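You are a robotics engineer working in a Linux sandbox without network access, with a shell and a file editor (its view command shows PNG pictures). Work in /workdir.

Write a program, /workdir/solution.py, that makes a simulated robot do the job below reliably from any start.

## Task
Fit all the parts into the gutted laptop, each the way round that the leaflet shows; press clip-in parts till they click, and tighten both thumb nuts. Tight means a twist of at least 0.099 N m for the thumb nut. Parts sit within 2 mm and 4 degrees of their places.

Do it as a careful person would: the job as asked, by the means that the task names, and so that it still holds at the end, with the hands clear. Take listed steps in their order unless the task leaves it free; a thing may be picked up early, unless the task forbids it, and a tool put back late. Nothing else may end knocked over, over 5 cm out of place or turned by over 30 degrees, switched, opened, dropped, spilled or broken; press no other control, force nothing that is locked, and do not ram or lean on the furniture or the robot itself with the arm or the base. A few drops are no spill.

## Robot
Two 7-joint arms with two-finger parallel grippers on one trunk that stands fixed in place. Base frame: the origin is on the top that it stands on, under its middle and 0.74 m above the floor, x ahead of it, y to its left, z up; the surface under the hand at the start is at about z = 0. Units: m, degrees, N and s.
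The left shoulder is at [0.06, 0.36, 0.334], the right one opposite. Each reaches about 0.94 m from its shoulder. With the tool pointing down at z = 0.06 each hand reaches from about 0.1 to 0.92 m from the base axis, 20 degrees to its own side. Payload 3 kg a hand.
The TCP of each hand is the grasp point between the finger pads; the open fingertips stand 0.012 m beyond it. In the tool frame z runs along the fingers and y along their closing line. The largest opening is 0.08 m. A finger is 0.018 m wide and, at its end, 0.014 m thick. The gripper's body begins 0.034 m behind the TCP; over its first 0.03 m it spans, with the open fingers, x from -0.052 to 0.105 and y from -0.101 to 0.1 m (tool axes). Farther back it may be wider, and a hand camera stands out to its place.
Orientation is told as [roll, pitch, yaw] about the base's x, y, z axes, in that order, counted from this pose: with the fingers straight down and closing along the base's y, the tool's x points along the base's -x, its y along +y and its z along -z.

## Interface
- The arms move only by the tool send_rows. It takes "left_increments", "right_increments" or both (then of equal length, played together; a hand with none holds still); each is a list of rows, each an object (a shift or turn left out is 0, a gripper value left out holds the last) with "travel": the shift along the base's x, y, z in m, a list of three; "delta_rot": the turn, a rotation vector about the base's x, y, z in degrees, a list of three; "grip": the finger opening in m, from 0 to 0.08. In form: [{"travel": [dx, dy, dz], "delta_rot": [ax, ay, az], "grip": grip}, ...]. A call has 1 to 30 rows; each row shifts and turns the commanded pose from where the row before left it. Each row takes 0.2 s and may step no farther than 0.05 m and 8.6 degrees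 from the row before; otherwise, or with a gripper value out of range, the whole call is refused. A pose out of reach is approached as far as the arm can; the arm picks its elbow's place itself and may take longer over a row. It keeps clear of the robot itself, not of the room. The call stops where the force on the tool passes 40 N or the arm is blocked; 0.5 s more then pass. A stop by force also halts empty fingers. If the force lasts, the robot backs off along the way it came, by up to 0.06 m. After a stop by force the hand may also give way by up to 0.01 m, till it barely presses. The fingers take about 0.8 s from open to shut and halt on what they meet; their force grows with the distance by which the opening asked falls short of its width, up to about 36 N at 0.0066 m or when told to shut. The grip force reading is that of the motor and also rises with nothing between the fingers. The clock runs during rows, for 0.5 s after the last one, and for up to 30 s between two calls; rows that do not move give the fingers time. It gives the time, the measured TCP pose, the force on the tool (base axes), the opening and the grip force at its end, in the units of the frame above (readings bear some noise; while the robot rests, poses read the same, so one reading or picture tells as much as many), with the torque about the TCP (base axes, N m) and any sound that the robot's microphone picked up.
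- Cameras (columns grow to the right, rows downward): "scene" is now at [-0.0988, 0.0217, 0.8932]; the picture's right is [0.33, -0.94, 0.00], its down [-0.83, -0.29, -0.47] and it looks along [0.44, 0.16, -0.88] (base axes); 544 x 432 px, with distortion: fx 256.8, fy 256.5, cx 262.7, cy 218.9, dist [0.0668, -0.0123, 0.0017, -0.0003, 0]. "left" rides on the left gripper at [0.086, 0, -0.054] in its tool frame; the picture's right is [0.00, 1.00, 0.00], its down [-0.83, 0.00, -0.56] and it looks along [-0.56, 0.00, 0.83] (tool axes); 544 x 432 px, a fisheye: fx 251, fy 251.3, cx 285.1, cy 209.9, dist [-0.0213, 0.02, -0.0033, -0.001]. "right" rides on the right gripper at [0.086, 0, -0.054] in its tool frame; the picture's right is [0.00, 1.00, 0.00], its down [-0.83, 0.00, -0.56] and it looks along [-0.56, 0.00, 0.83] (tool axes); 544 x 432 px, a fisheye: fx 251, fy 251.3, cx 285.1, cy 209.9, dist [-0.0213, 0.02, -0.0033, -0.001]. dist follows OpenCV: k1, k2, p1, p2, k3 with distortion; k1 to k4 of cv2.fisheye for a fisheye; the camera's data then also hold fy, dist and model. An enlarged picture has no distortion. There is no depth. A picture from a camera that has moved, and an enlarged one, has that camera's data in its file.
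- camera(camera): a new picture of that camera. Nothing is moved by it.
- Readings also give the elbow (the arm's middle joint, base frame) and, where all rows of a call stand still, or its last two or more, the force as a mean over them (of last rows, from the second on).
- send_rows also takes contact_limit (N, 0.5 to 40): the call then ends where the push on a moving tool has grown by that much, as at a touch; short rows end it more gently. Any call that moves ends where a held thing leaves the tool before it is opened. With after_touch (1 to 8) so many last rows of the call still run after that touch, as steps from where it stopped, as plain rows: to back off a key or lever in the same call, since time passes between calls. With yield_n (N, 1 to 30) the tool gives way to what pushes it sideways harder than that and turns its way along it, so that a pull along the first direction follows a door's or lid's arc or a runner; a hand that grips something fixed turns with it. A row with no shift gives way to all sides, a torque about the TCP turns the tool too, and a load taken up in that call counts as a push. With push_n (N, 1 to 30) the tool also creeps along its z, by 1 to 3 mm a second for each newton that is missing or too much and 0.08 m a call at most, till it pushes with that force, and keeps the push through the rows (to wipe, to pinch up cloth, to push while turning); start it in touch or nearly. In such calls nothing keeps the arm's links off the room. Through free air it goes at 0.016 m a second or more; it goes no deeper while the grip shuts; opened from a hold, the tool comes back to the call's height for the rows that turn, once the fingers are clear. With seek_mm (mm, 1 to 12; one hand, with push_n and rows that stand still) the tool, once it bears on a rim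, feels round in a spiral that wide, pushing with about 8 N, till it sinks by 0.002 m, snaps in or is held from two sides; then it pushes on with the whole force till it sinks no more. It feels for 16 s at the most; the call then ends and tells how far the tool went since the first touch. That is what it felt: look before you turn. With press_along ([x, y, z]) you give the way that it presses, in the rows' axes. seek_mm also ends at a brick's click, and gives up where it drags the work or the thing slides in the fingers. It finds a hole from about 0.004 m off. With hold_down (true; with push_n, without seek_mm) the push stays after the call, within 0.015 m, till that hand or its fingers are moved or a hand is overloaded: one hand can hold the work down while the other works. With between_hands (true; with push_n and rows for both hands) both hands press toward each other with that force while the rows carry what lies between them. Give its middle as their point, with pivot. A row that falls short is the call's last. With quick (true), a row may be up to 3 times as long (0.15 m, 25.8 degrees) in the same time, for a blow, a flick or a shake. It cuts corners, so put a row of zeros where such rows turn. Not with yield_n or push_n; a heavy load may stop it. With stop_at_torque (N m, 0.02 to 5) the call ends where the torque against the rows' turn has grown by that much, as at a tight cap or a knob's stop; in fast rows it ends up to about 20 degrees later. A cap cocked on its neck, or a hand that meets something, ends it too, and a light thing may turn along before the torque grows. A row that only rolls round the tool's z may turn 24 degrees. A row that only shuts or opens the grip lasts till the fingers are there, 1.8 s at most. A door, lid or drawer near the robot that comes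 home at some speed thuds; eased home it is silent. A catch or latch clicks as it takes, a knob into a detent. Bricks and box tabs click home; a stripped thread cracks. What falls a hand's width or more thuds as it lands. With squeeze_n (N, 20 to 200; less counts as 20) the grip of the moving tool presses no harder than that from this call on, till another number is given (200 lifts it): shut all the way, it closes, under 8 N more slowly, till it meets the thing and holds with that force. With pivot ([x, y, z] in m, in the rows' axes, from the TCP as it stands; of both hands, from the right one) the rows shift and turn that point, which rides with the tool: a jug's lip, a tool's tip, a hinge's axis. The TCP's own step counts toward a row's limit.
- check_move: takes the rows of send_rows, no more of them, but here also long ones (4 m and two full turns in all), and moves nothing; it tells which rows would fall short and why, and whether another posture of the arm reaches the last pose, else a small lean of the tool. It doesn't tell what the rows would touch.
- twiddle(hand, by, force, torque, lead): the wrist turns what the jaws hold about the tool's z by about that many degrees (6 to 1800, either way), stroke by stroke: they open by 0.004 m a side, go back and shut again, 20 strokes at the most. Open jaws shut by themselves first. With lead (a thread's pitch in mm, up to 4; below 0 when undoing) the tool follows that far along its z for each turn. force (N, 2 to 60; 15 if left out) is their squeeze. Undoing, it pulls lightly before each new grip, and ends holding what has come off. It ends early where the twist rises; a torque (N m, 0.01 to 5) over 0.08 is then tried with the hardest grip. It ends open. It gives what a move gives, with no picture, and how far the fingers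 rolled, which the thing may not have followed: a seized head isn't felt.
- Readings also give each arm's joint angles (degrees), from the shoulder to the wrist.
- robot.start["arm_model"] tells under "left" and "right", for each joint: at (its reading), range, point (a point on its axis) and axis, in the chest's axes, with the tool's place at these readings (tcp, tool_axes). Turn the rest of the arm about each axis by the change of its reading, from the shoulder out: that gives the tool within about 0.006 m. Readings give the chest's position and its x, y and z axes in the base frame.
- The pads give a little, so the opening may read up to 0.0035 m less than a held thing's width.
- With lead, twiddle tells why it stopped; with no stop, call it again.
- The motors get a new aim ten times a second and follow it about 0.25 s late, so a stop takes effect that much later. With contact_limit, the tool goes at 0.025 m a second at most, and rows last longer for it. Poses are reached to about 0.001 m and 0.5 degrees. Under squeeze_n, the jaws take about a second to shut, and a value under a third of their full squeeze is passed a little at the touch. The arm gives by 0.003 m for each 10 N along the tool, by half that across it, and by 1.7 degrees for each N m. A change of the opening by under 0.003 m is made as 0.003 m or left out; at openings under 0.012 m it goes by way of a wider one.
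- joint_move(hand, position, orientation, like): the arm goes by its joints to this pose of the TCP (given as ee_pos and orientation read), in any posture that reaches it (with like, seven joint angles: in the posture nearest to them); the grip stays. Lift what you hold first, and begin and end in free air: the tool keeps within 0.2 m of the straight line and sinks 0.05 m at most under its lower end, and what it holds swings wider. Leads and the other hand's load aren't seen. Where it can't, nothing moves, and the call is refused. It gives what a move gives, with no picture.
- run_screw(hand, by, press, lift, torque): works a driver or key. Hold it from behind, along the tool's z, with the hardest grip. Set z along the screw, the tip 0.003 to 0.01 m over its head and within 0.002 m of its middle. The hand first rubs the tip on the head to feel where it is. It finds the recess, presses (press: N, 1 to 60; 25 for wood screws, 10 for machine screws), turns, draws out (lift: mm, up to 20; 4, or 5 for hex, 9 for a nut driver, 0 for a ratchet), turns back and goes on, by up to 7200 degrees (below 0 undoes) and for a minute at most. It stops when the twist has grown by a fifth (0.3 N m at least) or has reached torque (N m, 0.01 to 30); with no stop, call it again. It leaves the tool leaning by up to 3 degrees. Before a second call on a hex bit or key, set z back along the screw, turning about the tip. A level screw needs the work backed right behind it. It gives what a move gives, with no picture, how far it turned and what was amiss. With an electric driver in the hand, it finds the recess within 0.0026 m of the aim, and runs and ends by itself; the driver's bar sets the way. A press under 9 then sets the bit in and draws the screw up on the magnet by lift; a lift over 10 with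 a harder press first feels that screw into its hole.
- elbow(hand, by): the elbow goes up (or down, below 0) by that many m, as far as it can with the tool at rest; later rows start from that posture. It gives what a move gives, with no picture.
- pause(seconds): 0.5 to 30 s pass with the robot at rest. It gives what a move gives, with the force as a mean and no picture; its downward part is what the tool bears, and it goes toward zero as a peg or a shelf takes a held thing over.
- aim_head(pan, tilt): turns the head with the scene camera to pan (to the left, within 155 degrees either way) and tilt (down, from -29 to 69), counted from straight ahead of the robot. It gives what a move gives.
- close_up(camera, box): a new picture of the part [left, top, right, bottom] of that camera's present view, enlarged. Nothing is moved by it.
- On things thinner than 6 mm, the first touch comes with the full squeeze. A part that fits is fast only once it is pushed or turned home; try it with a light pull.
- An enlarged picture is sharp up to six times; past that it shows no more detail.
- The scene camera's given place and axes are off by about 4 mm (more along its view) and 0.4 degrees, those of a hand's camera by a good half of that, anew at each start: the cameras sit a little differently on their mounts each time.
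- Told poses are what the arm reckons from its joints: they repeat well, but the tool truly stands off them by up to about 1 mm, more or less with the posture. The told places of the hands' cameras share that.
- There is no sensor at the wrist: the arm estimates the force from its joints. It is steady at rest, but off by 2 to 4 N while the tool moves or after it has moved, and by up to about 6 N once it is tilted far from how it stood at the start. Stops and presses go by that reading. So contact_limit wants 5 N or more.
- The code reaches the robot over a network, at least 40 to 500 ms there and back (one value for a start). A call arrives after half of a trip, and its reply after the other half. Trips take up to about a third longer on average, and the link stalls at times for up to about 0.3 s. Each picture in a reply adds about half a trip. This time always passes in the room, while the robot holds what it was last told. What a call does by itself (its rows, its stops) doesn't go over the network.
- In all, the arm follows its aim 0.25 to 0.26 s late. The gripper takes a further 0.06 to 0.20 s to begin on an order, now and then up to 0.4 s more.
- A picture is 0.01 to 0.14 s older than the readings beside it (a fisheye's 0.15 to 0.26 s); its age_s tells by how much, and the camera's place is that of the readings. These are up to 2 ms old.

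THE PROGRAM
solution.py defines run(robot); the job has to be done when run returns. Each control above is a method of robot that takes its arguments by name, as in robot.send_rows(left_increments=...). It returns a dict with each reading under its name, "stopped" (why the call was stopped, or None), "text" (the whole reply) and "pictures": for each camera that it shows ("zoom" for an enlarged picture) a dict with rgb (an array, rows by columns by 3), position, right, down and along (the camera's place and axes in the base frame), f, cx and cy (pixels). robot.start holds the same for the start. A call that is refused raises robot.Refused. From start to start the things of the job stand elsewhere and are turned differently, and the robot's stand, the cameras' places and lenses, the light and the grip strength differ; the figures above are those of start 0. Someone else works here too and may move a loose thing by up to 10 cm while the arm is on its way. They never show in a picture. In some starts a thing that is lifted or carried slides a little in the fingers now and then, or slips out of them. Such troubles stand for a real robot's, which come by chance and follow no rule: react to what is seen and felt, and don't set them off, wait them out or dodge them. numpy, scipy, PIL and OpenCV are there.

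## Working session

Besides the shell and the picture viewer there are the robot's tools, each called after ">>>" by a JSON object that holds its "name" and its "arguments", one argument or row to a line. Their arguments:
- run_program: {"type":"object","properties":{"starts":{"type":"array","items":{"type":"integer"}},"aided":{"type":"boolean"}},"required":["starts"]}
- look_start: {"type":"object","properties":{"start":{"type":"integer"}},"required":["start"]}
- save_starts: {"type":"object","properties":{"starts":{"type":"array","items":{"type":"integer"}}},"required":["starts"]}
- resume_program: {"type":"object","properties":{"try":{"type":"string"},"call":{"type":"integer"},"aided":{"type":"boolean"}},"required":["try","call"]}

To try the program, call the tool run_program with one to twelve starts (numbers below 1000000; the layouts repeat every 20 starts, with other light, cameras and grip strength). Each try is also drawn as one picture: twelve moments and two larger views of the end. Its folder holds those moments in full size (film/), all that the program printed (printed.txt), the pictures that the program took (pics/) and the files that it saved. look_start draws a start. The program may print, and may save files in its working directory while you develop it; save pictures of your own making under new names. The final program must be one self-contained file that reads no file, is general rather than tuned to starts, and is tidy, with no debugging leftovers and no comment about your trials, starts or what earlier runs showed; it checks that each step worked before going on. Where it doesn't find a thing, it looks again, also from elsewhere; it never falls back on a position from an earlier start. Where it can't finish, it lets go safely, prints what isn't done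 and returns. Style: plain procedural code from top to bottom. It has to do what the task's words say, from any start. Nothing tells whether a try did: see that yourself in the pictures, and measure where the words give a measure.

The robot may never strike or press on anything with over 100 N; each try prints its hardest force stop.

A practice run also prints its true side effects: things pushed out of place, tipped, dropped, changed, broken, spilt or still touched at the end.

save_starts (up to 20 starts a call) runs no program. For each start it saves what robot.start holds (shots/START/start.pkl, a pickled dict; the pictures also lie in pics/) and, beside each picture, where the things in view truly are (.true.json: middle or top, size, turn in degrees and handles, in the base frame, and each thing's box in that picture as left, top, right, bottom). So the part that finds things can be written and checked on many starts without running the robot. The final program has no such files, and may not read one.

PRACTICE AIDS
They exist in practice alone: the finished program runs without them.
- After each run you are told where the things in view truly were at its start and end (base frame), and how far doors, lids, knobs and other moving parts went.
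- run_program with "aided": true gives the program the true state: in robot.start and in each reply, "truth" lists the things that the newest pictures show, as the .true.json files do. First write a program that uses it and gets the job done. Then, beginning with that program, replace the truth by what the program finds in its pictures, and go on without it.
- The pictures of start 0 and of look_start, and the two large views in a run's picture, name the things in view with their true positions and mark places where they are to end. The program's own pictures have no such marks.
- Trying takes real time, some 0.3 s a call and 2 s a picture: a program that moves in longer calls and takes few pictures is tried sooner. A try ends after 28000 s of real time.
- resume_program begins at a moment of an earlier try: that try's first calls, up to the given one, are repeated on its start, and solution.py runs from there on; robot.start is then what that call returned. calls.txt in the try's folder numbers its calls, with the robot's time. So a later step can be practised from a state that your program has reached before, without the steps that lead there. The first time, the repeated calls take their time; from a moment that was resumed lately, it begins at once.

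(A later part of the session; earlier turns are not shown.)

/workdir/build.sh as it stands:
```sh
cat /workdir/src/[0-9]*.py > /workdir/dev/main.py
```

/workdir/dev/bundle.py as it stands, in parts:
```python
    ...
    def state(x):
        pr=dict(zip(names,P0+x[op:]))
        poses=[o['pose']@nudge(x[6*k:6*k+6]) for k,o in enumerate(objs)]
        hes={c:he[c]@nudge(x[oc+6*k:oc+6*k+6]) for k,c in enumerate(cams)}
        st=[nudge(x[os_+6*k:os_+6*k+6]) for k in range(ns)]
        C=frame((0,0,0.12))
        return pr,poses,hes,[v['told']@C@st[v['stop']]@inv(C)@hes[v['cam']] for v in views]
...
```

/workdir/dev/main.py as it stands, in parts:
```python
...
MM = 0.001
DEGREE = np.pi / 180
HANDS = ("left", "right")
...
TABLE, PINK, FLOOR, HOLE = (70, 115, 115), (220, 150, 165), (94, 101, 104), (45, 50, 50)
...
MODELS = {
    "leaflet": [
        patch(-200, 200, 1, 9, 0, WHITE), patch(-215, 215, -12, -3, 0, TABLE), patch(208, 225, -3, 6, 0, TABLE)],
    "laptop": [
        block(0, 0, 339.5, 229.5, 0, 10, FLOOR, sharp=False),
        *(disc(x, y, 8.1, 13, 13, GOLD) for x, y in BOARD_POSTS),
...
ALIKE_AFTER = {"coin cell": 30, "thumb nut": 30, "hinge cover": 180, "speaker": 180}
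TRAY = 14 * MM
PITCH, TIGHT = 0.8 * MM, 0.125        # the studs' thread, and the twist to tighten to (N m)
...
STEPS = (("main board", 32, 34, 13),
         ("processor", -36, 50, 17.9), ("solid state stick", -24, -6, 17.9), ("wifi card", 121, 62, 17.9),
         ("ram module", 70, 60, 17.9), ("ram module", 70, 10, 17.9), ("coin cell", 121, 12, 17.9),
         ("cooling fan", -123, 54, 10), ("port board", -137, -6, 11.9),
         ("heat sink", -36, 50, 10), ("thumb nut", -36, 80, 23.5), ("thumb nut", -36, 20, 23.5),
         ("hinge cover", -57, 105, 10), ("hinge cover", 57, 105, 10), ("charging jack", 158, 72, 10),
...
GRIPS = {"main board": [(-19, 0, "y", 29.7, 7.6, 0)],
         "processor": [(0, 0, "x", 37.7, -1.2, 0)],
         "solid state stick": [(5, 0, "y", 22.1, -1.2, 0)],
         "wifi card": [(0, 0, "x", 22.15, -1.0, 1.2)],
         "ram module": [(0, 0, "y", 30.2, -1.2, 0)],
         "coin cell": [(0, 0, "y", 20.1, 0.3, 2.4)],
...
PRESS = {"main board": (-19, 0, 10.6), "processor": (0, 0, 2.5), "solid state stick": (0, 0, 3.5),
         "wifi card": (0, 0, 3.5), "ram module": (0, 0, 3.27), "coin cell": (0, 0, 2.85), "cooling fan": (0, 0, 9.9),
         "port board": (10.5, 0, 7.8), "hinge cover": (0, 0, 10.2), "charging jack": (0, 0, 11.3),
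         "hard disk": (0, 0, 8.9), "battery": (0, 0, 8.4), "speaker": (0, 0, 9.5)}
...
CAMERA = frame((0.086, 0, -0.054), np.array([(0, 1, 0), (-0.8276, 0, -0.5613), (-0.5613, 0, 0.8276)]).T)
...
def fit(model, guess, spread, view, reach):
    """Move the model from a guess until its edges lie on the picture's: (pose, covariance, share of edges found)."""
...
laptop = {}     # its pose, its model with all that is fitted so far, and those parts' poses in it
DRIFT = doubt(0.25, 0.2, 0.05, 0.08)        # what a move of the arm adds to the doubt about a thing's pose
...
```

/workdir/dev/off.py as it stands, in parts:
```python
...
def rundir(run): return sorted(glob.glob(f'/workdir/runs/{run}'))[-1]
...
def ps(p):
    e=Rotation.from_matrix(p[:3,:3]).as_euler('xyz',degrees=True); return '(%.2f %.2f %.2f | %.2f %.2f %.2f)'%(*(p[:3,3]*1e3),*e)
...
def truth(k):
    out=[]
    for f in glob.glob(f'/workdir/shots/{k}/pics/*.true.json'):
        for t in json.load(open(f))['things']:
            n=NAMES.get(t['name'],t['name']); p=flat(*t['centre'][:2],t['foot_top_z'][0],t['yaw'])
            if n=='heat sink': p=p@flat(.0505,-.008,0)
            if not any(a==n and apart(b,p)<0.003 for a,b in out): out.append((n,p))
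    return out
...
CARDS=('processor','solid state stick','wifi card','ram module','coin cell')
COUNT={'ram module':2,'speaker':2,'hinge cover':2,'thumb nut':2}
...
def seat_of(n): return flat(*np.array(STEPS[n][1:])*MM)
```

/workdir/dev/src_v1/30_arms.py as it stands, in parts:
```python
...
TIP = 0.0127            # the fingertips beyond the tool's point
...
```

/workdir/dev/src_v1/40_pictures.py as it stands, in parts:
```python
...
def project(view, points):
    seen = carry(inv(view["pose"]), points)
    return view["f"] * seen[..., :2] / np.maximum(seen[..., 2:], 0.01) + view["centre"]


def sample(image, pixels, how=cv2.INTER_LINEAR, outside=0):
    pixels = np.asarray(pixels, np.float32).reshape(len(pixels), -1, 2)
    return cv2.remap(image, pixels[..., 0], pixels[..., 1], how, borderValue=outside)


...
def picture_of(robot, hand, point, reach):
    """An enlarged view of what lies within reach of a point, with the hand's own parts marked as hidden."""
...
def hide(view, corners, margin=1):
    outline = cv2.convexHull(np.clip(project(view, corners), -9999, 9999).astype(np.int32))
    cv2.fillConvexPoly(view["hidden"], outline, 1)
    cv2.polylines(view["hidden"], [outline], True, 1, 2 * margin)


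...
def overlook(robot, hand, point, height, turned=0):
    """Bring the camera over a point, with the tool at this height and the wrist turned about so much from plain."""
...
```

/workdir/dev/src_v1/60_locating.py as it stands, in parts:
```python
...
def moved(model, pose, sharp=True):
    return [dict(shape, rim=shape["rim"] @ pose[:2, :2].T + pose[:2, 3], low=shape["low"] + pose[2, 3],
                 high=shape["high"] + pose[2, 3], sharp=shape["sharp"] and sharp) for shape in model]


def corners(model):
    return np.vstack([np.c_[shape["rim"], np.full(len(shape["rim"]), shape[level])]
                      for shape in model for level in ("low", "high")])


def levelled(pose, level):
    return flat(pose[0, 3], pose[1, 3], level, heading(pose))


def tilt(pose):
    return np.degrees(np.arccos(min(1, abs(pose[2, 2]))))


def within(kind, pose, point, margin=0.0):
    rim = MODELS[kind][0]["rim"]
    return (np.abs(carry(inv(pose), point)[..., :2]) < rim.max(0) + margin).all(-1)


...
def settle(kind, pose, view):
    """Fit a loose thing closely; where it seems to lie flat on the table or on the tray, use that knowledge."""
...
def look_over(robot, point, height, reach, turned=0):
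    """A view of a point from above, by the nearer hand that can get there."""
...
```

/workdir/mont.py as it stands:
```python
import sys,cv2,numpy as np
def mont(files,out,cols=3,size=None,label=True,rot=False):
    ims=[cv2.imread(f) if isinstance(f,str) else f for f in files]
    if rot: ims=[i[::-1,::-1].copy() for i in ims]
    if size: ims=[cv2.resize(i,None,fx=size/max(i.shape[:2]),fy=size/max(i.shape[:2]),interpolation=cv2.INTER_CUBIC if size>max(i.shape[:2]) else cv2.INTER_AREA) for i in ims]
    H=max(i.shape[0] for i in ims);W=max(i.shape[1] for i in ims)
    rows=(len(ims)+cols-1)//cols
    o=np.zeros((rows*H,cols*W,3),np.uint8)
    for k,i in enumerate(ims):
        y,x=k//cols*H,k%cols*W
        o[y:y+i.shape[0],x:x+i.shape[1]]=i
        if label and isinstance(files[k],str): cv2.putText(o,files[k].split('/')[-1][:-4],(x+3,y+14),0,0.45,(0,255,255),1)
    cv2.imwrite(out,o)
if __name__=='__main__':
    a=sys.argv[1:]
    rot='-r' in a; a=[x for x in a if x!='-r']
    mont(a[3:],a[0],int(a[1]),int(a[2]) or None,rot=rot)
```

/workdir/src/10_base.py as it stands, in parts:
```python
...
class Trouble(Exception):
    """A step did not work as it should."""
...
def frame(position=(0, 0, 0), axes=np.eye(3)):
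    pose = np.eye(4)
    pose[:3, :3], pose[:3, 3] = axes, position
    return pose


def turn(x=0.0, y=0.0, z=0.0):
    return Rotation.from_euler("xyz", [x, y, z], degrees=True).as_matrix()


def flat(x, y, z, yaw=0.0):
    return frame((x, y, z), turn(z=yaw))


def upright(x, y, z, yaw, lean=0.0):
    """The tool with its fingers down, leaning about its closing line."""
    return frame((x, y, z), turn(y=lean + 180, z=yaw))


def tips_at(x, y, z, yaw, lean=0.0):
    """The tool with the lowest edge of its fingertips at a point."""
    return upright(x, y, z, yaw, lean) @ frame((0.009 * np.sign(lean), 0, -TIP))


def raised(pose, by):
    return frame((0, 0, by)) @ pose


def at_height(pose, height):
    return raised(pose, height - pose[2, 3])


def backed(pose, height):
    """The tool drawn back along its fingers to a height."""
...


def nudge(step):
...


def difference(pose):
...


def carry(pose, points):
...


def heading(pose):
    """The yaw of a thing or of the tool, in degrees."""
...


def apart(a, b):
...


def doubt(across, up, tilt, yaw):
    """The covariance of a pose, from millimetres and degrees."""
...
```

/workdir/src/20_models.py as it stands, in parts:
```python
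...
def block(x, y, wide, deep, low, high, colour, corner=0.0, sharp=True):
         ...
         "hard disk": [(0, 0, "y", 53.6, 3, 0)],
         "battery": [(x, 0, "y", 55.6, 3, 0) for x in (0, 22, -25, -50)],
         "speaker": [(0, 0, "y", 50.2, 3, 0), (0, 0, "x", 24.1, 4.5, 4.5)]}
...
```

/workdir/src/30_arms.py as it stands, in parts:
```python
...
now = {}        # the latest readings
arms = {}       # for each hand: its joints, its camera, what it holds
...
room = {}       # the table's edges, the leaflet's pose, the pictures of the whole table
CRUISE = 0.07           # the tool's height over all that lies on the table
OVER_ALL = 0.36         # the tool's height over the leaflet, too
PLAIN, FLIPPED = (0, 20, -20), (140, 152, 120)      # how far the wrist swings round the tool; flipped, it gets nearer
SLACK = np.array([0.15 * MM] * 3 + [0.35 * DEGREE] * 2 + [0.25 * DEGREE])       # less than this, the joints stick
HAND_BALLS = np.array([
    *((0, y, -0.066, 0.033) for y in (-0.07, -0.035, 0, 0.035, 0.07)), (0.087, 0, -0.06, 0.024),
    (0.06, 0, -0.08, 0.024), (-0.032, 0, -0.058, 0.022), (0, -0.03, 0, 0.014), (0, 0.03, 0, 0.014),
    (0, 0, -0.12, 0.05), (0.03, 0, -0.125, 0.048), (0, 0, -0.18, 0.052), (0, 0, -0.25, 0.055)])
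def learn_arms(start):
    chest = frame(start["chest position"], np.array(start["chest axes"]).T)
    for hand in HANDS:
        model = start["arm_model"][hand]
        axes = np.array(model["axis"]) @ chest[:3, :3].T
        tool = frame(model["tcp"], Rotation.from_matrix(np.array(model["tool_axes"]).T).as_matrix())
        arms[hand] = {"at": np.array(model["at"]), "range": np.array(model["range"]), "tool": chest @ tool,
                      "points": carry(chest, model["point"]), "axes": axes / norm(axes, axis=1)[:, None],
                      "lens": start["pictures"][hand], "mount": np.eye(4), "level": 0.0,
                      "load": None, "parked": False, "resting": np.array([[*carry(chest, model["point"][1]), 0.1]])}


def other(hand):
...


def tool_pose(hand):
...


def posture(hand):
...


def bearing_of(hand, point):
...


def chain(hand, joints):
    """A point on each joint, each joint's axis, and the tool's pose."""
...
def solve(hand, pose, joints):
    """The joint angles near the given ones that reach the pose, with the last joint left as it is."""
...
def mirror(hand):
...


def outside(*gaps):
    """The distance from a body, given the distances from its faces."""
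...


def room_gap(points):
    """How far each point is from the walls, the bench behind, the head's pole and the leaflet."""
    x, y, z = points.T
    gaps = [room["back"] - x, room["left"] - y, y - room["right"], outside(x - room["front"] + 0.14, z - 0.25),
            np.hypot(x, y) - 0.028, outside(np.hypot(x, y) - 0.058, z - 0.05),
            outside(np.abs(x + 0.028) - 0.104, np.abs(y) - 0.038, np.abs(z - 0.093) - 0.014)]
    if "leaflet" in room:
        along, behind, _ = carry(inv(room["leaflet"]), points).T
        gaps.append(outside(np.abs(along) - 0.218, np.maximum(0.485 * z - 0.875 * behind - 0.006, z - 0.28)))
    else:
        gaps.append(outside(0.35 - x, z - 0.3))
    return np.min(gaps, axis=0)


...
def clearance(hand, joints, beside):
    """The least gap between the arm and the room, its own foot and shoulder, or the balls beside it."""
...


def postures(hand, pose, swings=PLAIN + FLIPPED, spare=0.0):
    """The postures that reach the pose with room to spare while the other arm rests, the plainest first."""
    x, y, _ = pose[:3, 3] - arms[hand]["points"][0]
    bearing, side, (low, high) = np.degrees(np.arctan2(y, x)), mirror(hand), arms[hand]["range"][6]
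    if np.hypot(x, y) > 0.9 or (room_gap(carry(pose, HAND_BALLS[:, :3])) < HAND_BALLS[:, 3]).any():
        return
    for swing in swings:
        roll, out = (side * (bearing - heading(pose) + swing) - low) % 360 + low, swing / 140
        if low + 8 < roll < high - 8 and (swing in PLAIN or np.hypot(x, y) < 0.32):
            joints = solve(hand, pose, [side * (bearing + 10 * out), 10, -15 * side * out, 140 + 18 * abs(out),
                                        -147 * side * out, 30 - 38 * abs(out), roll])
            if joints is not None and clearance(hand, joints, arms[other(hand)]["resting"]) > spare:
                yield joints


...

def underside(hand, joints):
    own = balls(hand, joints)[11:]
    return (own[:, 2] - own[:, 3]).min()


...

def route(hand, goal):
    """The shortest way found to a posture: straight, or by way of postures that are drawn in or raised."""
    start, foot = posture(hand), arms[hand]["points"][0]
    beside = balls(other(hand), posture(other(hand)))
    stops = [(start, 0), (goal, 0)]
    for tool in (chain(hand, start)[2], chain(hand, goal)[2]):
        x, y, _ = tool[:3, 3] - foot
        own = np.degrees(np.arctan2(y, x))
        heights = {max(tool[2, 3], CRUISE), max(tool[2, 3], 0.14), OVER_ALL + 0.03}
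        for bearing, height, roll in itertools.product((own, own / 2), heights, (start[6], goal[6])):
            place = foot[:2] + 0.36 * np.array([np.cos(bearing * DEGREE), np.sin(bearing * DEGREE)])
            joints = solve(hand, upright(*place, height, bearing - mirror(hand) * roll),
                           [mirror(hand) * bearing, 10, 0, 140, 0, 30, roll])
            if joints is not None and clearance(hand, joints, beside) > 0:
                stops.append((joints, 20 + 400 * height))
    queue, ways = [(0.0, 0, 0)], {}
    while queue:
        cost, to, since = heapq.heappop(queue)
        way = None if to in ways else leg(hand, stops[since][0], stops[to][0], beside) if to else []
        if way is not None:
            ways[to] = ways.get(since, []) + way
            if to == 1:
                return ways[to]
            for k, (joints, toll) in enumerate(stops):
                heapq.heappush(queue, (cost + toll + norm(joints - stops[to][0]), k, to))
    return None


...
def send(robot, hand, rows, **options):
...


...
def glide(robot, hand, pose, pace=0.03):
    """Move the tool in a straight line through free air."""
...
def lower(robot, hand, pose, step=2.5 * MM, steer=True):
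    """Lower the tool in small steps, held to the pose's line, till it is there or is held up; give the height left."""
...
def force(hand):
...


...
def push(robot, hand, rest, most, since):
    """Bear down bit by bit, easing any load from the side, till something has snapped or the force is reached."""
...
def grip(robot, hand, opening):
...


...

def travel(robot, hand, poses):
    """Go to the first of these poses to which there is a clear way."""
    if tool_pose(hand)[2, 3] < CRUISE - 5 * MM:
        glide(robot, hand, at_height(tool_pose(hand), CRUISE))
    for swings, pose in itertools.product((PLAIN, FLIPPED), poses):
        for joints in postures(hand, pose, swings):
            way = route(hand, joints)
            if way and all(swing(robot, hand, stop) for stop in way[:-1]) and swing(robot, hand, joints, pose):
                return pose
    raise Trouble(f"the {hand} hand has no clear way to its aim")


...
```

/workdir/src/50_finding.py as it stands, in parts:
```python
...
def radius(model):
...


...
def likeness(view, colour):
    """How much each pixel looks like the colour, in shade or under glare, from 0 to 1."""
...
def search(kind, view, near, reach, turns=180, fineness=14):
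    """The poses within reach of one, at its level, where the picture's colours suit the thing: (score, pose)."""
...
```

View /workdir/pics/back.png

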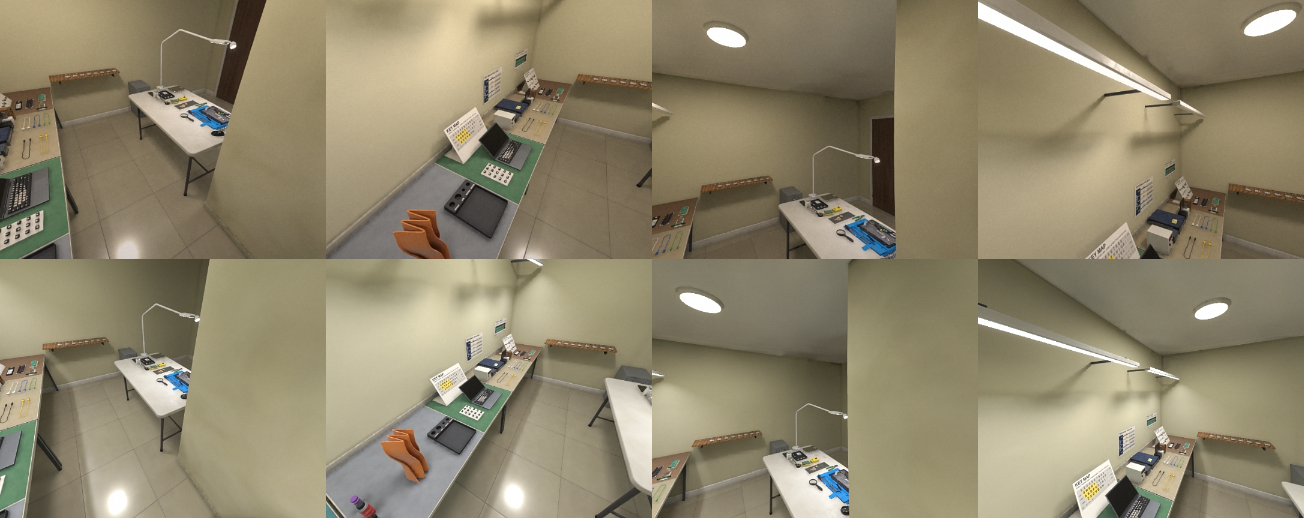

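```bash
cd /workdir; python - <<'EOF'
def sub(path, old, new, count=1):
    s=open(path).read(); assert s.count(old)>=1, (path, old); open(path,'w').write(s.replace(old,new,count))
def between(path, start, end, new):
    s=open(path).read(); a=s.index(start); b=s.index(end,a) if end else len(s); open(path,'w').write(s[:a]+new+s[b:])
A='src/30_arms.py'
sub(A,'''(-0.032, 0, -0.058, 0.022), (0, -0.03, 0, 0.014), (0, 0.03, 0, 0.014),''','''(-0.032, 0, -0.058, 0.022), (0, -0.03, 0, 0.01), (0, 0.03, 0, 0.01),''')
sub(A,'''OVER_ALL = 0.36         # the tool's height over the leaflet, too
''','''OVER_ALL = 0.36         # the tool's height over the leaflet, too
REST = np.array([0, -45, 0, 110, 0, 10, 0.0])       # the arm drawn up over its own foot
''')
sub(A,'''"load": None, "parked": False, "resting": np.array([[*carry(chest, model["point"][1]), 0.1]])}
''','''"load": None, "parked": False}
        arms[hand]["resting"] = balls(hand, REST)
''')
sub(A,'''np.hypot(x, y) - 0.028, outside(np.hypot(x, y) - 0.058, z - 0.05),
            outside(np.abs(x + 0.028) - 0.104, np.abs(y) - 0.038, np.abs(z - 0.093) - 0.014)]''','''np.hypot(x, y) - 0.024, outside(np.hypot(x, y) - 0.056, z - 0.042),
            outside(np.abs(x + 0.026) - 0.098, np.abs(y) - 0.029, np.abs(z - 0.096) - 0.013)]''')
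between(A,'def postures(','def underside(','''def hand_fits(pose, spare=0.0):
    return (room_gap(carry(pose, HAND_BALLS[:, :3])) > HAND_BALLS[:, 3] + spare).all()


def postures(hand, pose, swings=PLAIN + FLIPPED, then=None, spare=0.0):
    """The postures, the plainest first, that reach the pose and go on to the next while the other arm rests."""
    x, y, _ = pose[:3, 3] - arms[hand]["points"][0]
    bearing, side, (low, high) = np.degrees(np.arctan2(y, x)), mirror(hand), arms[hand]["range"][6]
    way = [pose] if then is None else [pose, pose @ nudge(difference(inv(pose) @ then) / 2), then]
    if np.hypot(x, y) > 0.9 or not all(hand_fits(stop, spare) for stop in way):
        return
    for swing in swings:
        roll, out = (side * (bearing - heading(pose) + swing) - low) % 360 + low, swing / 140
        if low + 8 < roll < high - 8 and (swing in PLAIN or np.hypot(x, y) < 0.36):
            found = [[side * (bearing + 10 * out), 10, -15 * side * out, 140 + 18 * abs(out), -147 * side * out,
                      30 - 38 * abs(out), roll]]
            for stop in way:
                found.append(solve(hand, stop, found[-1]))
                if found[-1] is None or clearance(hand, found[-1], arms[other(hand)]["resting"]) < spare:
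                    break
            else:
                yield found[1]


def reachable(hand, pose):
    return next(postures(hand, pose), None) is not None


''')
between(A,'def route(','    queue, ways =','''def route(hand, goal):
    """The shortest way found to a posture: straight, or by way of postures that are drawn in or raised."""
    start, foot = posture(hand), arms[hand]["points"][0]
    beside = balls(other(hand), posture(other(hand)))
    stops = [(start, 0), (goal, 0)]
    for end in (start, goal):
        tool = chain(hand, end)[2]
        own = bearing_of(hand, tool[:3, 3])
        for height, share in itertools.product({max(tool[2, 3], z) for z in (CRUISE, 0.15, OVER_ALL + 0.03)}, (1, 0.5)):
            place = foot[:2] + 0.36 * np.array([np.cos(share * own * DEGREE), np.sin(share * own * DEGREE)])
            found = [solve(hand, upright(*place, height, share * own - mirror(hand) * roll),
                           [mirror(hand) * share * own, 10, 0, 140, 0, 30, roll]) for roll in (start[6], goal[6])]
            lifted = solve(hand, at_height(tool, height), end)
            found += [] if lifted is None else [lifted * (share, 1, 1, 1, 1, 1, 1)]
            stops += [(joints, 20 + 400 * height) for joints in found
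                      if joints is not None and clearance(hand, joints, beside) > 0]
''')
between(A,'def travel(',None,'''def rise(robot, hand):
    if tool_pose(hand)[2, 3] < CRUISE - 5 * MM:
        glide(robot, hand, backed(tool_pose(hand), CRUISE), pace=0.015)


def follow(robot, hand, joints, pose=None):
    way = route(hand, joints)
    return way and all(swing(robot, hand, stop) for stop in way[:-1]) and swing(robot, hand, joints, pose)


def park(robot, hand):
    if not arms[hand]["parked"]:
        rise(robot, hand)
        if not follow(robot, hand, REST):
            raise Trouble(f"the {hand} arm cannot get out of the way")
        arms[hand]["parked"] = True


def go(robot, hand, poses, then=None):
    """Go to the first of these poses to which there is a clear way, in a posture that can go on to the next."""
    park(robot, other(hand))
    rise(robot, hand)
    for swings, pose in itertools.product((PLAIN, FLIPPED), poses):
        if any(follow(robot, hand, joints, pose) for joints in postures(hand, pose, swings, then)):
            return pose
    raise Trouble(f"the {hand} hand has no clear way to its aim")


''')
EOF
cat > src/70_handling.py <<'EOF'
# ---------------------------------------------------------------- choosing how to take a part

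def grips(kind):
    """Each way to hold a part while it is fitted: the tool's pose on the part, the width, how early to let go."""
    leans = (0,) if kind in CARDS else (0, 15, -15, 28)
    for (rank, (x, y, line, width, tip, early)), flip, lean in itertools.product(enumerate(GRIPS[kind]), (0, 180), leans):
        tool = flat(x * MM, y * MM, tip * MM, flip + 90 * (line == "x")) @ tips_at(4 * MM * np.sign(lean), 0, 0, 0, lean)
        yield {"cost": 2 * min(rank, 1) + rank / 2 + abs(lean) / 5, "tool": tool, "width": width * MM, "early": early * MM,
               "opening": width * MM + (0.008 if kind == "main board" else 0.012), "exact": True}


def rough_grips(kind):
    """Ways to hold a part just to move it: off its middle, leaning, and a small one also across its corners."""
    for x, y, wide, deep, tip in HANDLES[kind]:
        small = radius(MODELS[kind]) < 0.025 and kind not in CARDS
        for yaw, lean, along, aside in itertools.product(range(0, 360, 15 if small else 90), (0, 15, -15, 28, -22, 38),
                                                         (0, 0.5, -0.5, 1, -1), (0, 1, -1)):
            length, width = np.abs(turn(z=yaw)[:2, :2]) @ (wide, deep) * MM
            reach, opening = length / 2 - (0.012 if length > 0.06 else -0.003 * small), 0.08 if aside else width + 0.012
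            if width < 0.069 and (small or not aside) and (kind not in CARDS or abs(lean) < 20):
                tool = flat(x * MM, y * MM, tip * MM, yaw) @ tips_at(
                    along * reach + 4 * MM * np.sign(lean), aside * (0.036 - width / 2), 0, 0, lean)
                yield {"cost": abs(lean) / 10 + 3 * along ** 2 + 4 * abs(aside) + 2 * abs(np.sin(2 * yaw * DEGREE)),
                       "tool": tool, "width": width, "opening": opening, "exact": False}


def variants(kind, pose):
    return [pose @ flat(0, 0, 0, spin) for spin in range(0, 360, ALIKE_AFTER.get(kind, 360))]


def finger_prints(tool, opening):
    """Points under the open fingertips."""
    return carry(tool, [(x, side * (opening / 2 + y), TIP) for x in (-0.008, 0, 0.008) for y in (0.002, 0.008, 0.014)
                        for side in (1, -1)])


def effort(hand, pose, hover, spare=3 * MM):
    """How awkward it is to come down to a pose; infinite where the hand cannot."""
    joints = next(postures(hand, hover, then=pose, spare=spare), None)
    if joints is None:
        return np.inf
    return abs(joints[4]) / 50 + max(0, 50 - joints[3]) / 10 + max(0, joints[3] - 160) / 8 + abs(joints[6] + 45) / 300


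def cost_to_take(hand, kind, part, hold, view):
    """The cost of a grip where the part lies: the arm's effort, things under the fingers, earlier failures."""
    tool = part @ hold["tool"]
    prints = finger_prints(tool, hold["opening"])
    cost = effort(hand, tool, backed(tool, CRUISE)) if room_gap(prints).min() > MM else np.inf
    if view and np.isfinite(cost) and kind not in ("main board", "port board") and part[2, 3] < 5 * MM:
        bare = sample(likeness(view, TABLE), project(view, prints * (1, 1, 0)) / 2, outside=0.5)
        cost += 20 * (1 - np.minimum(1, 2 * bare).mean())
    misses = [difference(inv(tool) @ failed) for failed in room["failed"]]
    return cost + 4 * sum(norm(miss[:3]) < 6 * MM and norm(miss[3:]) < 0.2 for miss in misses)


def seatings(kind, seat):
    """The grips with which each hand can set the part in its seat: (cost, hand, grip)."""
    found = []
    for hand, hold in itertools.product(HANDS, grips(kind)):
        tool = laptop["pose"] @ seat @ hold["tool"]
        found.append((hold["cost"] + effort(hand, tool, at_height(tool, CRUISE)) + 0.5 * arms[hand]["parked"], hand, hold))
    return sorted((f for f in found if np.isfinite(f[0])), key=lambda f: f[0])


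def best_plan(kind, parts, options, view=None):
    """The cheapest of the options (cost, hand, grip) on any of the part's like poses: (cost, hand, part, grip)."""
    best = np.inf, None, None, None
    for (cost, hand, hold), part in itertools.product(options, parts):
        if cost < best[0]:
            best = min(best, (cost + cost_to_take(hand, kind, part, hold, view), hand, part, hold), key=lambda b: b[0])
    return best


def clear_place(robot, hand, kind, hold, options):
    """A pose on the bare table where this hand can lay the part, and from which it can then be fitted."""
    centre = corners(MODELS[kind]).mean(0) * (1, 1, 0)
    size = norm((corners(MODELS[kind]) - centre)[:, :2], axis=1).max() + 0.025
    middle = np.mean([arms[h]["points"][0, 1] for h in (hand, options[0][1])])
    areas = [np.array([0.38, y, 0]) for y in np.arange(room["right"] + 0.2, room["left"] - 0.15, 0.2)]
    for area in sorted(areas, key=lambda a: abs(a[1] - middle)):
        if within("laptop", laptop["pose"], area):
            continue
        view = look_over(robot, area, OVER_ALL, 0.3)
        grid = np.dstack(np.meshgrid(*[np.arange(-0.25, 0.25, 0.004)] * 2, 0)) + area
        bare = sample(np.uint8((likeness(view, TABLE) > 0.3) & (view["hidden"][::2, ::2] == 0)), project(view, grid) / 2)
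        away = 0.004 * cv2.distanceTransform(np.pad(cv2.medianBlur(bare, 3), 1), cv2.DIST_L2, 3)[1:-1, 1:-1]
        spots = grid[::7, ::7][away[::7, ::7] > size]
        spots = sorted(spots[room_gap(spots + (0, 0, 0.03)) > size + 0.05], key=lambda s: norm(s - area))
        for spot, yaw in itertools.product(spots[:40], range(0, 360, 45)):
            place = flat(spot[0], spot[1], arms[hand]["level"], yaw) @ frame(-centre)
            if cost_to_take(hand, kind, place, hold, None) < 2.5 \
                    and best_plan(kind, [place], options[:4])[0] < options[0][0] + 2.5:
                return place
    raise Trouble(f"there is no room to lay the {kind} down")


# ---------------------------------------------------------------- taking and setting down a part

def view_of(robot, hand, kind, pose):
    return picture_of(robot, hand, carry(pose, corners(MODELS[kind]).mean(0)), 1.15 * radius(MODELS[kind]) + 0.012)


def pick(robot, hand, kind, part, hold):
    """Look at the part from above and from the grip's own side, close on it, and lift it."""
    def aim(height):
        tool = part @ hold["tool"]
        sunk = arms[hand]["level"] + 0.2 * MM - finger_prints(tool, hold["opening"])[:, 2].min()
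        return backed(tool, tool[2, 3] + max(sunk, 0) + height)

    hover = backed(aim(0), CRUISE + 0.01)
    go(robot, hand, [at_height(hover @ frame((-ahead, 0, 0)), hover[2, 3]) for ahead in (0.06, 0.03, 0, -0.03)])
    grip(robot, hand, hold["opening"] + 0.02)
    view = view_of(robot, hand, kind, part)
    part, spread, share = settle(kind, part, view)
    if share < 0.35 or not search(kind, view, part, 2 * MM, 2):
        raise Trouble(f"the {kind} is not where it was")
    room["failed"].append(aim(0))
    go(robot, hand, [backed(aim(0), CRUISE)], aim(0))
    glide(robot, hand, aim(0.026), pace=0.015)
    lower(robot, hand, aim(0.016), 10 * MM)
    part, spread, share = fit(MODELS[kind], part, spread + DRIFT, view_of(robot, hand, kind, part), 1.5 * MM)
    if share < 0.3 and hold["exact"]:
        raise Trouble(f"the {kind} is not where it was")
    grip(robot, hand, hold["opening"])
    if lower(robot, hand, aim(0), 4 * MM) > (0.8 * MM if hold["exact"] else 3 * MM):
        raise Trouble(f"the fingers met something on their way to the {kind}")
    grip(robot, hand, hold["width"] + 1.5 * MM)
    grip(robot, hand, hold["width"] - 2 * MM)
    gap = grip(robot, hand, 0)
    if gap < 5 * MM or hold["exact"] and not -4.5 * MM < gap - hold["width"] < 1.5 * MM:
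        raise Trouble(f"the fingers did not close on the {kind}")
    in_hand = inv(tool_pose(hand)) @ part
    rim = carry(in_hand, corners(MODELS[kind]))
    rim = rim[np.argmax(rim @ np.array(list(itertools.product((-1, 1), repeat=3))).T, axis=0)]
    arms[hand]["load"] = dict(hold, kind=kind, taken=in_hand, pose=in_hand, home=tool_pose(hand), gap=gap,
                              balls=np.c_[rim, np.full(8, 4 * MM)])
    glide(robot, hand, backed(tool_pose(hand), tool_pose(hand)[2, 3] + 0.012), pace=0.004)
    rise(robot, hand)
    check_load(robot, hand)
    room["failed"].pop()


def play(in_hand, *sigmas):
    """The covariance of a held part's pose, from millimetres and degrees along the tool's axes at the fingertips."""
    back, arm = in_hand[:3, :3].T, np.cross(np.eye(3), in_hand[:3, 3] - (0, 0, TIP))
    change = np.block([[back, -back @ arm], [0 * back, back]]) * np.multiply(sigmas, [MM] * 3 + [DEGREE] * 3)
    return change @ change.T


def holding(hand):
    load = arms[hand]["load"]
    return load is not None and now[hand + "_finger_gap"] > max(2 * MM, load["gap"] - (4 * MM if load["exact"] else 1))


def check_load(robot, hand):
    """See how the part sits in the fingers: as it was taken, shifted by their closing, or slid."""
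    load, tool = arms[hand]["load"], tool_pose(hand)
    if not holding(hand):
        raise Trouble(f"the {load['kind']} has slipped out")
    if not load["exact"]:
        return
    view, tried = view_of(robot, hand, load["kind"], tool @ load["taken"]), []
    for sigmas, reach, handicap in (((0.15, 0.3, 0.15, 0.5, 0.3, 0.4), 0.7, 0), ((0.2, 0.8, 0.4, 3, 0.5, 1.5), 2, 0.07),
                                    ((3, 0.8, 3, 3, 8, 1.5), 4, 0.2)):
        pose, _, share = fit(MODELS[load["kind"]], tool @ load["taken"], play(load["taken"], *sigmas), view, reach * MM)
        tried.append((share - handicap, handicap, inv(tool) @ pose))
    share, changed, load["pose"] = max(tried, key=lambda t: t[0])
    if share < 0.25 or tilt(load["tool"] @ load["pose"]) > 7:
        raise Trouble(f"the {load['kind']} has slid too far in the fingers")
    if changed:
        load["taken"] = load["pose"]


def check_laptop(robot, hand, point, spread, covered=()):
    """Measure the laptop's pose from where the hand is; give the covariance."""
    camera, load = carry(tool_pose(hand), CAMERA[:3, 3]), arms[hand]["load"]
    view = picture_of(robot, hand, point + 0.3 * (camera - point) * (1, 1, 0), 0.12)
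    for shape in MODELS[load["kind"]][:3] if load else []:
        hide(view, carry(tool_pose(hand) @ load["pose"], corners([shape])), 5)
    reach = 2 * np.sqrt(spread[0, 0]) + 0.6 * MM
    pose, unsure, share = fit(laptop["model"] + list(covered), laptop["pose"], spread, view, reach)
    laptop["lost"] = share < 0.35
    if laptop["lost"]:
        raise Trouble("the laptop is not where it was")
    laptop["pose"] = pose
    return unsure


def set_in(robot, hand, seat, resting):
    """Carry the held part over its seat, line it up by sight, and lower it till it rests; give how high it stays."""
    load = arms[hand]["load"]

    def aim(height):
        tool = laptop["pose"] @ seat @ inv(load["pose"])
        askew = np.degrees(np.arcsin(tool[2, 1])) * (load["kind"] in CARDS)
        return raised(tool @ frame((0, 0, TIP), turn(x=askew)) @ frame((0, 0, -TIP)), height)

    def line_up(unsure):
        check_load(robot, hand)
        return check_laptop(robot, hand, (laptop["pose"] @ seat)[:3, 3], unsure) + DRIFT

    go(robot, hand, [at_height(aim(0), CRUISE)], aim(0))
    unsure = line_up(doubt(1.5, 0.6, 0.15, 0.3))
    glide(robot, hand, aim(0.03), pace=0.01)
    lower(robot, hand, aim(0.022), 4 * MM)
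    unsure = line_up(unsure)
    lower(robot, hand, aim(0.011), 4 * MM)
    for x, y in np.array([(0, 0), (0, 0), (0.8, 0), (-0.8, 0), (0, 0.8), (0, -0.8)]) * MM:
        unsure = line_up(unsure)
        lower(robot, hand, frame((x, y, 0)) @ aim(max(4 * MM, resting + 1.5 * MM)), 1.5 * MM)
        left = lower(robot, hand, aim(load["early"]), 1.5 * MM, steer=False) + load["early"]
        if left < resting:
            return left
        glide(robot, hand, raised(tool_pose(hand), 0.013 - left), pace=0.004)
    raise Trouble(f"the {load['kind']} does not go into its place")


def let_go(robot, hand, room_to_open=1.2 * MM):
    grip(robot, hand, max(0.015, arms[hand]["load"]["width"] + 2 * room_to_open))
    arms[hand]["load"] = None
    glide(robot, hand, raised(tool_pose(hand), 0.018), pace=0.006)


def lay_down(robot, hand, tool):
    """Lower the held part till it stands, with the tool at this pose, and leave it there."""
    load = arms[hand]["load"]
    go(robot, hand, [backed(tool, CRUISE)], tool)
    glide(robot, hand, backed(tool, tool[2, 3] + 0.016), pace=0.01)
    lower(robot, hand, tool)
    room["seen"][load["kind"]].insert(0, (1, tool_pose(hand) @ load["pose"]))
    let_go(robot, hand, 4 * MM)


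def press(robot, hand, kind, seat, since):
    """Press the part with the shut fingertips, till it snaps or the full force is reached."""
    tool = tool_pose(hand)
    spot = carry(laptop["pose"] @ seat, np.array(PRESS[kind]) * MM)
    lean = np.degrees(np.arcsin(tool[2, 0]))
    down = tips_at(*spot, heading(tool), lean * (abs(lean) > 8))
    glide(robot, hand, raised(down, 0.016))
    grip(robot, hand, 0)
    lower(robot, hand, raised(down, 6 * MM), 6 * MM)
    rest = force(hand)
    lower(robot, hand, raised(down, -2 * MM), steer=False)
    gap = push(robot, hand, rest, 31, since) - down[2, 3]
    glide(robot, hand, raised(down, 0.03), pace=0.01)
    return gap


def screw_down(robot, hand, left):
    """Run the held nut down its stud, of which so much is left, and tighten it; tell whether the twist was reached."""
    send(robot, hand, [{"travel": [0, 0, 1.5 * MM]}, {}])
    send(robot, hand, [{"delta_rot": [0, 0, -10]}] * 9)
    arms[hand]["load"], to_go = None, 360 * (left / PITCH + 2)
    while to_go > 0 and not now["stopped"]:
        now.update(robot.twiddle(hand=hand, by=float(np.clip(to_go, 120, 720)), lead=PITCH / MM, torque=TIGHT))
        to_go -= max(now["fingers rolled"], 120)
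    reached = "torque" in str(now["stopped"])
    now.update(robot.twiddle(hand=hand, by=120, lead=PITCH / MM, torque=1.25 * TIGHT))
    glide(robot, hand, raised(tool_pose(hand), 0.018), pace=0.006)
    return reached


def inspect(robot, hand, kind, seat):
    """Where the part lies in the laptop, seen from over it, and how clearly."""
    point = (laptop["pose"] @ seat)[:3, 3]
    overlook(robot, hand, point, 0.1, heading(tool_pose(hand)) - bearing_of(hand, point))
    grip(robot, hand, 0.06)
    check_laptop(robot, hand, point, doubt(1.2, 0.6, 0.15, 0.3), moved(MODELS[kind], seat, False))
    view = view_of(robot, hand, kind, laptop["pose"] @ seat)
    pose, _, share = fit(MODELS[kind], laptop["pose"] @ seat, doubt(1.5, 0.7, 1, 2), view, 2 * MM)
    return inv(laptop["pose"]) @ pose, share


EOF
cat > dev/study.py <<'EOF'
from off import *
def layout(k):
    r,a,n=pickle.load(open(rundir(f'01[678]_start{k}')+'/state.pkl','rb')); room.clear(); room.update(r); now.update(n)
    for h in HANDS: arms[h]=dict(a[h],load=None,parked=False,level=0); arms[h]['resting']=balls(h,m.REST); now[h+'_joint angles']=m.REST
    leaf,seen=pickle.load(open(f'/workdir/dev/seen{k}.pkl','rb')); room['leaflet']=leaf; room['failed']=[]
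    laptop['pose']=levelled(seen['laptop'][0][1],0)
    return seen
def parts_of(k,seen):
    out={}; T=truth(k)
    for kind in GRIPS:
        ps_=[p for n,p in T if n==kind]
        for sc,p in seen[kind]:
            if len(ps_)<COUNT.get(kind,1) and sc>0.3 and all(apart(p,q)>0.02 for q in ps_): ps_.append(levelled(p,TRAY if kind in CARDS else 0))
        out[kind]=ps_
    return out
if __name__=='__main__':
  if len(sys.argv)>1: m.REST=np.array(eval(sys.argv[1]),float)
  for k in range(20):
    seen=layout(k); L=laptop['pose']; s=''
    if k==0: print(ps(chain('left',m.REST)[2]), np.round(balls('left',m.REST)[5:,:3].min(0),2),np.round(balls('left',m.REST)[5:,:3].max(0),2))
    for n,(kind,*_) in enumerate(STEPS):
        S=seatings(kind,seat_of(n)); out=''
        for h in HANDS:
            c=min([c for c,hh,g in S if hh==h]+[np.inf])
            out+=h[0].upper() if c<2 else h[0] if np.isfinite(c) else '-'
        s+=' '+out
    print('%2d'%k,'(%.2f %.2f %3.0f)'%(L[0,3],L[1,3],heading(L)),'walls %.2f %.2f %.2f'%(room['right'],room['left'],room['back']),s)
EOF
sh build.sh; cd dev; export OMP_NUM_THREADS=1 OPENBLAS_NUM_THREADS=1; time python study.py
```

```text
(385.39 359.92 991.45 | 0.02 75.01 0.02) [-0.11  0.29  0.45] [0.39 0.43 1.01]
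 0 (0.34 0.31 -86) walls -0.82 0.93 0.73  LR LR lR LR LR LR LR L- lr L- Lr lR Lr LR LR lR lR lr lR
 1 (0.30 0.15 -93) walls -0.98 0.77 0.66  LR LR lR LR LR LR LR LR lR LR LR LR LR LR LR LR lR lr LR
 2 (0.32 0.21 -88) walls -0.93 0.82 0.72  LR LR lR LR LR LR LR LR lR LR LR lR LR LR LR lR lR lr LR
 3 (0.31 0.31 -84) walls -0.84 0.93 0.73  lR lR lR LR LR lR LR l- lr Lr LR lR Lr LR LR lR lr l- lR
 4 (0.31 0.16 -94) walls -0.98 0.79 0.73  LR LR lR LR LR LR LR LR lR LR LR LR LR LR LR LR lR lr LR
 5 (0.36 0.30 -90) walls -0.82 0.94 0.73  LR LR lR LR LR LR LR L- lr L- Lr LR L- LR LR lR lR lr LR
 6 (0.33 0.20 -90) walls -0.92 0.82 0.71  LR LR lR LR LR LR LR LR lR LR LR LR LR LR LR LR lR lr LR
 7 (0.33 0.41 -90) walls -0.72 1.03 0.72  Lr L- l- LR LR lR lR L- L- L- L- L- L- Lr LR lr lr l- lR
 8 (0.30 0.21 -89) walls -0.93 0.82 0.66  LR LR lR LR LR LR LR lR lR LR LR lR LR LR LR lR lR lr LR
 9 (0.32 0.51 -88) walls -0.62 1.12 0.72  L- L- l- L- L- l- l- L- L- L- L- L- L- L- LR l- l- L- lr
10 (0.29 0.05 -90) walls -1.07 0.69 0.68  LR LR LR LR LR LR LR LR lR LR LR LR LR LR LR LR LR lR Lr
11 (0.34 0.31 -90) walls -0.83 0.92 0.72  LR LR lR LR LR LR LR L- lr L- LR lR Lr LR LR lR lR lr lR
12 (0.34 0.07 -91) walls -1.07 0.66 0.72  LR LR LR LR LR LR LR LR LR LR LR LR LR LR LR LR LR lR LR
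13 (0.28 0.26 -90) walls -0.88 0.88 0.67  lR lR lR LR LR lR LR lR lR lR LR lR LR LR LR lR lr l- lR
14 (0.32 0.32 -89) walls -0.83 0.92 0.72  lR LR lR LR LR lR LR L- lr L- Lr lR L- LR LR lR lr lr lR
15 (0.28 0.20 -91) walls -0.91 0.83 0.61  LR lR lR LR LR LR LR lR lR LR LR lR LR LR LR lR lR lr LR
16 (0.28 0.28 -90) walls -0.87 0.89 0.68  lR lR lR LR LR lR LR lr lr lR LR lR LR LR LR lR -- l- lR
17 (0.32 0.42 -90) walls -0.73 1.04 0.73  lr L- l- LR LR lR lR L- L- L- L- l- L- Lr LR lr lr l- lR
18 (0.28 0.26 -90) walls -0.88 0.86 0.66  lR lR lR LR LR lR LR lr lR lR LR lR LR LR LR lR lr l- lR
19 (0.32 0.31 -86) walls -0.84 0.93 0.72  lR LR lR LR LR lR LR L- lr L- LR lR Lr LR LR lR lr l- lR
real	0m30.932s
user	0m30.482s
sys	0m0.174s
```

```bash
cd /workdir; sed -i 's/REST = np.array(\[0, -45, 0, 110, 0, 10, 0.0\])     /REST = np.array([0, -45, 0, 110, 0, 115, -45.0])  /' src/30_arms.py; sed -i 's/for x in (0, 22, -25, -50)\]/for x in (0, 22, -25, -50, 62)]/' src/20_models.py; sh build.sh; cat > dev/study2.py <<'EOF'
from study import *
def show(g): return ps(g['tool'])
def routed(h,tool,hover):
    return any(route(h,q) for q in postures(h,hover,then=tool))
for k in eval(sys.argv[1]):
    seen=layout(k); P=parts_of(k,seen)
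    for n,(kind,*_) in enumerate(STEPS):
        if n and STEPS[n-1][0]==kind: part=P[kind][1:2]
        else: part=P[kind][:1]
        if not part: print(k,kind,'NOT SEEN'); continue
        part=part[0]; t=time.time()
        S=seatings(kind,seat_of(n))
        if not S: print(k,kind,'NO SEATING'); continue
        c,h,p,g=best_plan(kind,variants(kind,part),S); txt=''
        if np.isfinite(c):
            tool=p@g['tool']; st=laptop['pose']@seat_of(n)@g['tool']
            if not routed(h,tool,backed(tool,CRUISE)): txt+=' NO ROUTE to pick'
            if not routed(h,st,at_height(st,CRUISE)): txt+=' NO ROUTE to seat'
        if c>6 or txt:
            txt='%d %s (%.3f %.3f %.0f) seat %.1f direct %.1f %s'%(k,kind,part[0,3],part[1,3],heading(part),S[0][0],c,h)+txt
            if c>S[0][0]+6:
                R=sorted(((g['cost'],h,g) for g in rough_grips(kind) for h in HANDS),key=lambda o:o[0])
                c,h,p,g=best_plan(kind,[part],R)
                if np.isfinite(c): tool=p@g['tool']; txt+=' | fetch %.1f %s %s %s'%(c,h,show(g),'' if routed(h,tool,backed(tool,CRUISE)) else 'NO ROUTE')
                else: txt+=' | NO FETCH'
            print(txt,'%.0fs'%(time.time()-t),flush=True)
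EOF
cd dev; export OMP_NUM_THREADS=1 OPENBLAS_NUM_THREADS=1; python -c "
from study import *
layout(0); print(ps(chain('left',m.REST)[2]))"; (python study2.py 'range(0,10)' > s2a.txt & python study2.py 'range(10,20)' > s2b.txt; wait); cat s2a.txt s2b.txt
```

```text
(296.05 360.02 645.85 | 180.00 -0.01 135.00)
1 wifi card (0.169 -0.241 -66) seat 0.3 direct inf None | fetch 1.8 left (-0.00 -1.41 13.40 | 180.00 15.00 90.00)  0s
1 charging jack (0.065 0.028 -139) seat 0.0 direct inf None | NO FETCH 1s
2 cooling fan NOT SEEN
2 thumb nut (0.132 0.273 -169) seat 0.3 direct inf None | fetch 9.5 left (-3.45 12.88 16.65 | 180.00 22.00 105.00)  22s
2 speaker (0.658 -0.126 117) seat 5.9 direct 6.1 right 0s
3 hinge cover (0.084 -0.047 -115) seat 0.2 direct inf None | fetch 5.9 left (8.78 8.78 16.65 | 180.00 22.00 45.00)  1s
3 battery (0.575 0.282 -26) seat 4.8 direct 7.9 left 1s
3 speaker (0.672 0.173 44) seat 6.1 direct inf None | fetch 4.0 right (-8.04 0.00 16.94 | 180.00 -28.00 -0.00)  1s
4 charging jack (0.651 -0.182 57) seat 0.0 direct inf None | fetch 0.3 right (0.00 0.00 14.20 | 180.00 0.00 90.00)  0s
4 battery (0.547 0.113 -1) seat 0.1 direct inf None | NO FETCH 0s
5 hinge cover (0.089 0.133 -48) seat 0.2 direct 6.5 right | fetch 2.9 right (-0.36 -1.36 16.10 | 180.00 15.00 75.00)  1s
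5 speaker (0.569 0.282 -108) seat 3.0 direct 6.6 left 0s
6 thumb nut (0.051 -0.222 71) seat 0.2 direct 6.6 right | fetch 4.7 right (-1.41 0.00 16.10 | 180.00 15.00 -0.00)  5s
6 hinge cover (0.116 -0.062 -41) seat 0.3 direct inf None | fetch 2.4 left (-1.41 0.00 16.10 | 180.00 15.00 -0.00)  0s
6 charging jack (0.643 -0.085 -124) seat 0.0 direct inf None | fetch 1.2 left (0.00 -0.00 14.20 | 180.00 0.00 -75.00)  0s
7 thumb nut (0.128 0.215 -151) seat 0.4 direct 6.8 left | fetch 1.7 right (-0.00 -1.41 16.10 | 180.00 15.00 90.00)  1s
7 speaker (0.095 0.031 -57) seat 0.1 direct inf None | fetch 3.4 right (0.00 12.96 16.65 | 180.00 22.00 90.00)  0s
8 thumb nut (0.051 -0.222 -74) seat 0.2 direct 6.6 right | fetch 5.7 right (1.36 -0.36 16.10 | 180.00 15.00 165.00)  8s
8 speaker (0.474 -0.062 118) seat 6.8 direct 7.0 left 0s
9 thumb nut (0.083 0.496 141) seat 0.1 direct 7.1 left | fetch 4.9 left (0.00 1.41 16.10 | -180.00 15.00 -90.00)  8s
9 battery (0.613 0.471 -15) seat 3.1 direct inf None | NO FETCH 0s
9 speaker (0.367 -0.024 92) seat 5.9 direct 6.3 right 0s
10 wifi card (0.207 -0.334 -88) seat 0.3 direct inf None | fetch 2.7 left (-0.00 -1.41 13.40 | 180.00 15.00 90.00)  0s
10 thumb nut (0.098 0.027 -100) seat 0.3 direct inf None | fetch 4.5 right (-1.78 6.64 16.65 | 180.00 22.00 105.00)  0s
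10 hinge cover (0.074 -0.219 -47) seat 0.3 direct inf None | fetch 3.3 left (0.00 5.83 16.65 | 180.00 22.00 90.00)  2s
10 hinge cover (0.015 -0.093 -140) seat 0.3 direct 7.0 right | fetch 4.0 left (4.73 0.00 17.05 | 180.00 -38.00 180.00) NO ROUTE 1s
11 port board (0.096 0.172 -97) seat 3.0 direct inf None | fetch 1.9 right (10.50 -1.41 17.10 | 180.00 15.00 90.00)  1s
11 hinge cover (0.622 0.086 177) seat 0.1 direct inf None | fetch 0.2 left (0.00 -0.00 14.20 | 180.00 0.00 -0.00)  0s
12 main board (0.367 0.551 -81) seat 0.0 direct 7.2 left | fetch 0.5 left (-19.00 -0.00 16.70 | 180.00 0.00 -0.00)  0s
12 thumb nut NOT SEEN
12 charging jack (0.178 -0.274 -15) seat 0.0 direct inf None | fetch 2.4 left (0.00 0.41 16.65 | 180.00 22.00 90.00)  1s
12 speaker (0.631 -0.024 178) seat 0.1 direct inf None | NO FETCH 0s
13 main board (0.124 0.599 142) seat 0.1 direct 6.0 left 0s
13 hinge cover (0.131 -0.061 -23) seat 0.3 direct inf None | fetch 0.7 left (0.00 -0.00 14.20 | 180.00 0.00 -0.00)  0s
13 charging jack (-0.034 0.077 153) seat 0.0 direct inf None | fetch 7.2 right (8.37 -8.37 17.05 | 180.00 -38.00 135.00) NO ROUTE 1s
13 speaker (0.450 0.033 -60) seat 8.8 direct 9.2 left 0s
14 thumb nut (0.136 0.252 -100) seat 0.2 direct inf None | fetch 4.2 right (6.64 1.78 16.65 | 180.00 22.00 15.00)  5s
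14 hinge cover (0.080 -0.087 -159) seat 0.1 direct inf None | fetch 3.0 right (0.00 0.00 14.20 | 180.00 0.00 90.00)  1s
14 charging jack (0.691 0.170 -122) seat 0.0 direct inf None | fetch 4.1 left (1.66 -6.19 16.65 | 180.00 22.00 -75.00)  0s
15 ram module (0.144 -0.044 -92) seat 0.1 direct inf None | fetch 0.7 left (0.00 0.00 11.50 | 180.00 0.00 90.00)  0s
15 thumb nut (0.006 0.173 -70) seat 0.2 direct 6.6 left NO ROUTE to pick | fetch 3.6 left (-0.00 0.00 14.20 | 180.00 0.00 180.00) NO ROUTE 4s
15 charging jack (-0.062 0.090 42) seat 0.0 direct inf None | fetch 3.7 right (0.00 6.97 16.94 | -180.00 -28.00 -90.00) NO ROUTE 1s
15 speaker (0.463 -0.188 -49) seat 6.8 direct 7.0 right 0s
16 main board (0.137 0.577 76) seat 0.1 direct 6.3 left | fetch 3.0 left (-19.00 -0.00 16.70 | 180.00 0.00 -90.00)  1s
16 battery (0.519 0.203 -1) seat 7.2 direct inf None | fetch 2.6 left (-32.59 0.00 16.10 | 180.00 15.00 180.00)  0s
16 speaker (0.357 -0.143 106) seat 6.8 direct 7.0 left 0s
17 port board (0.052 0.166 -114) seat 1.5 direct inf None | fetch 3.1 right (10.50 0.41 17.65 | 180.00 22.00 90.00)  1s
17 battery (0.573 0.325 29) seat 3.1 direct 6.3 left 1s
17 speaker (0.138 0.267 4) seat 0.1 direct inf None | fetch 4.7 right (-0.00 -23.69 16.10 | -180.00 15.00 -90.00)  2s
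18 speaker (0.566 0.005 147) seat 8.8 direct 9.4 left 0s
```

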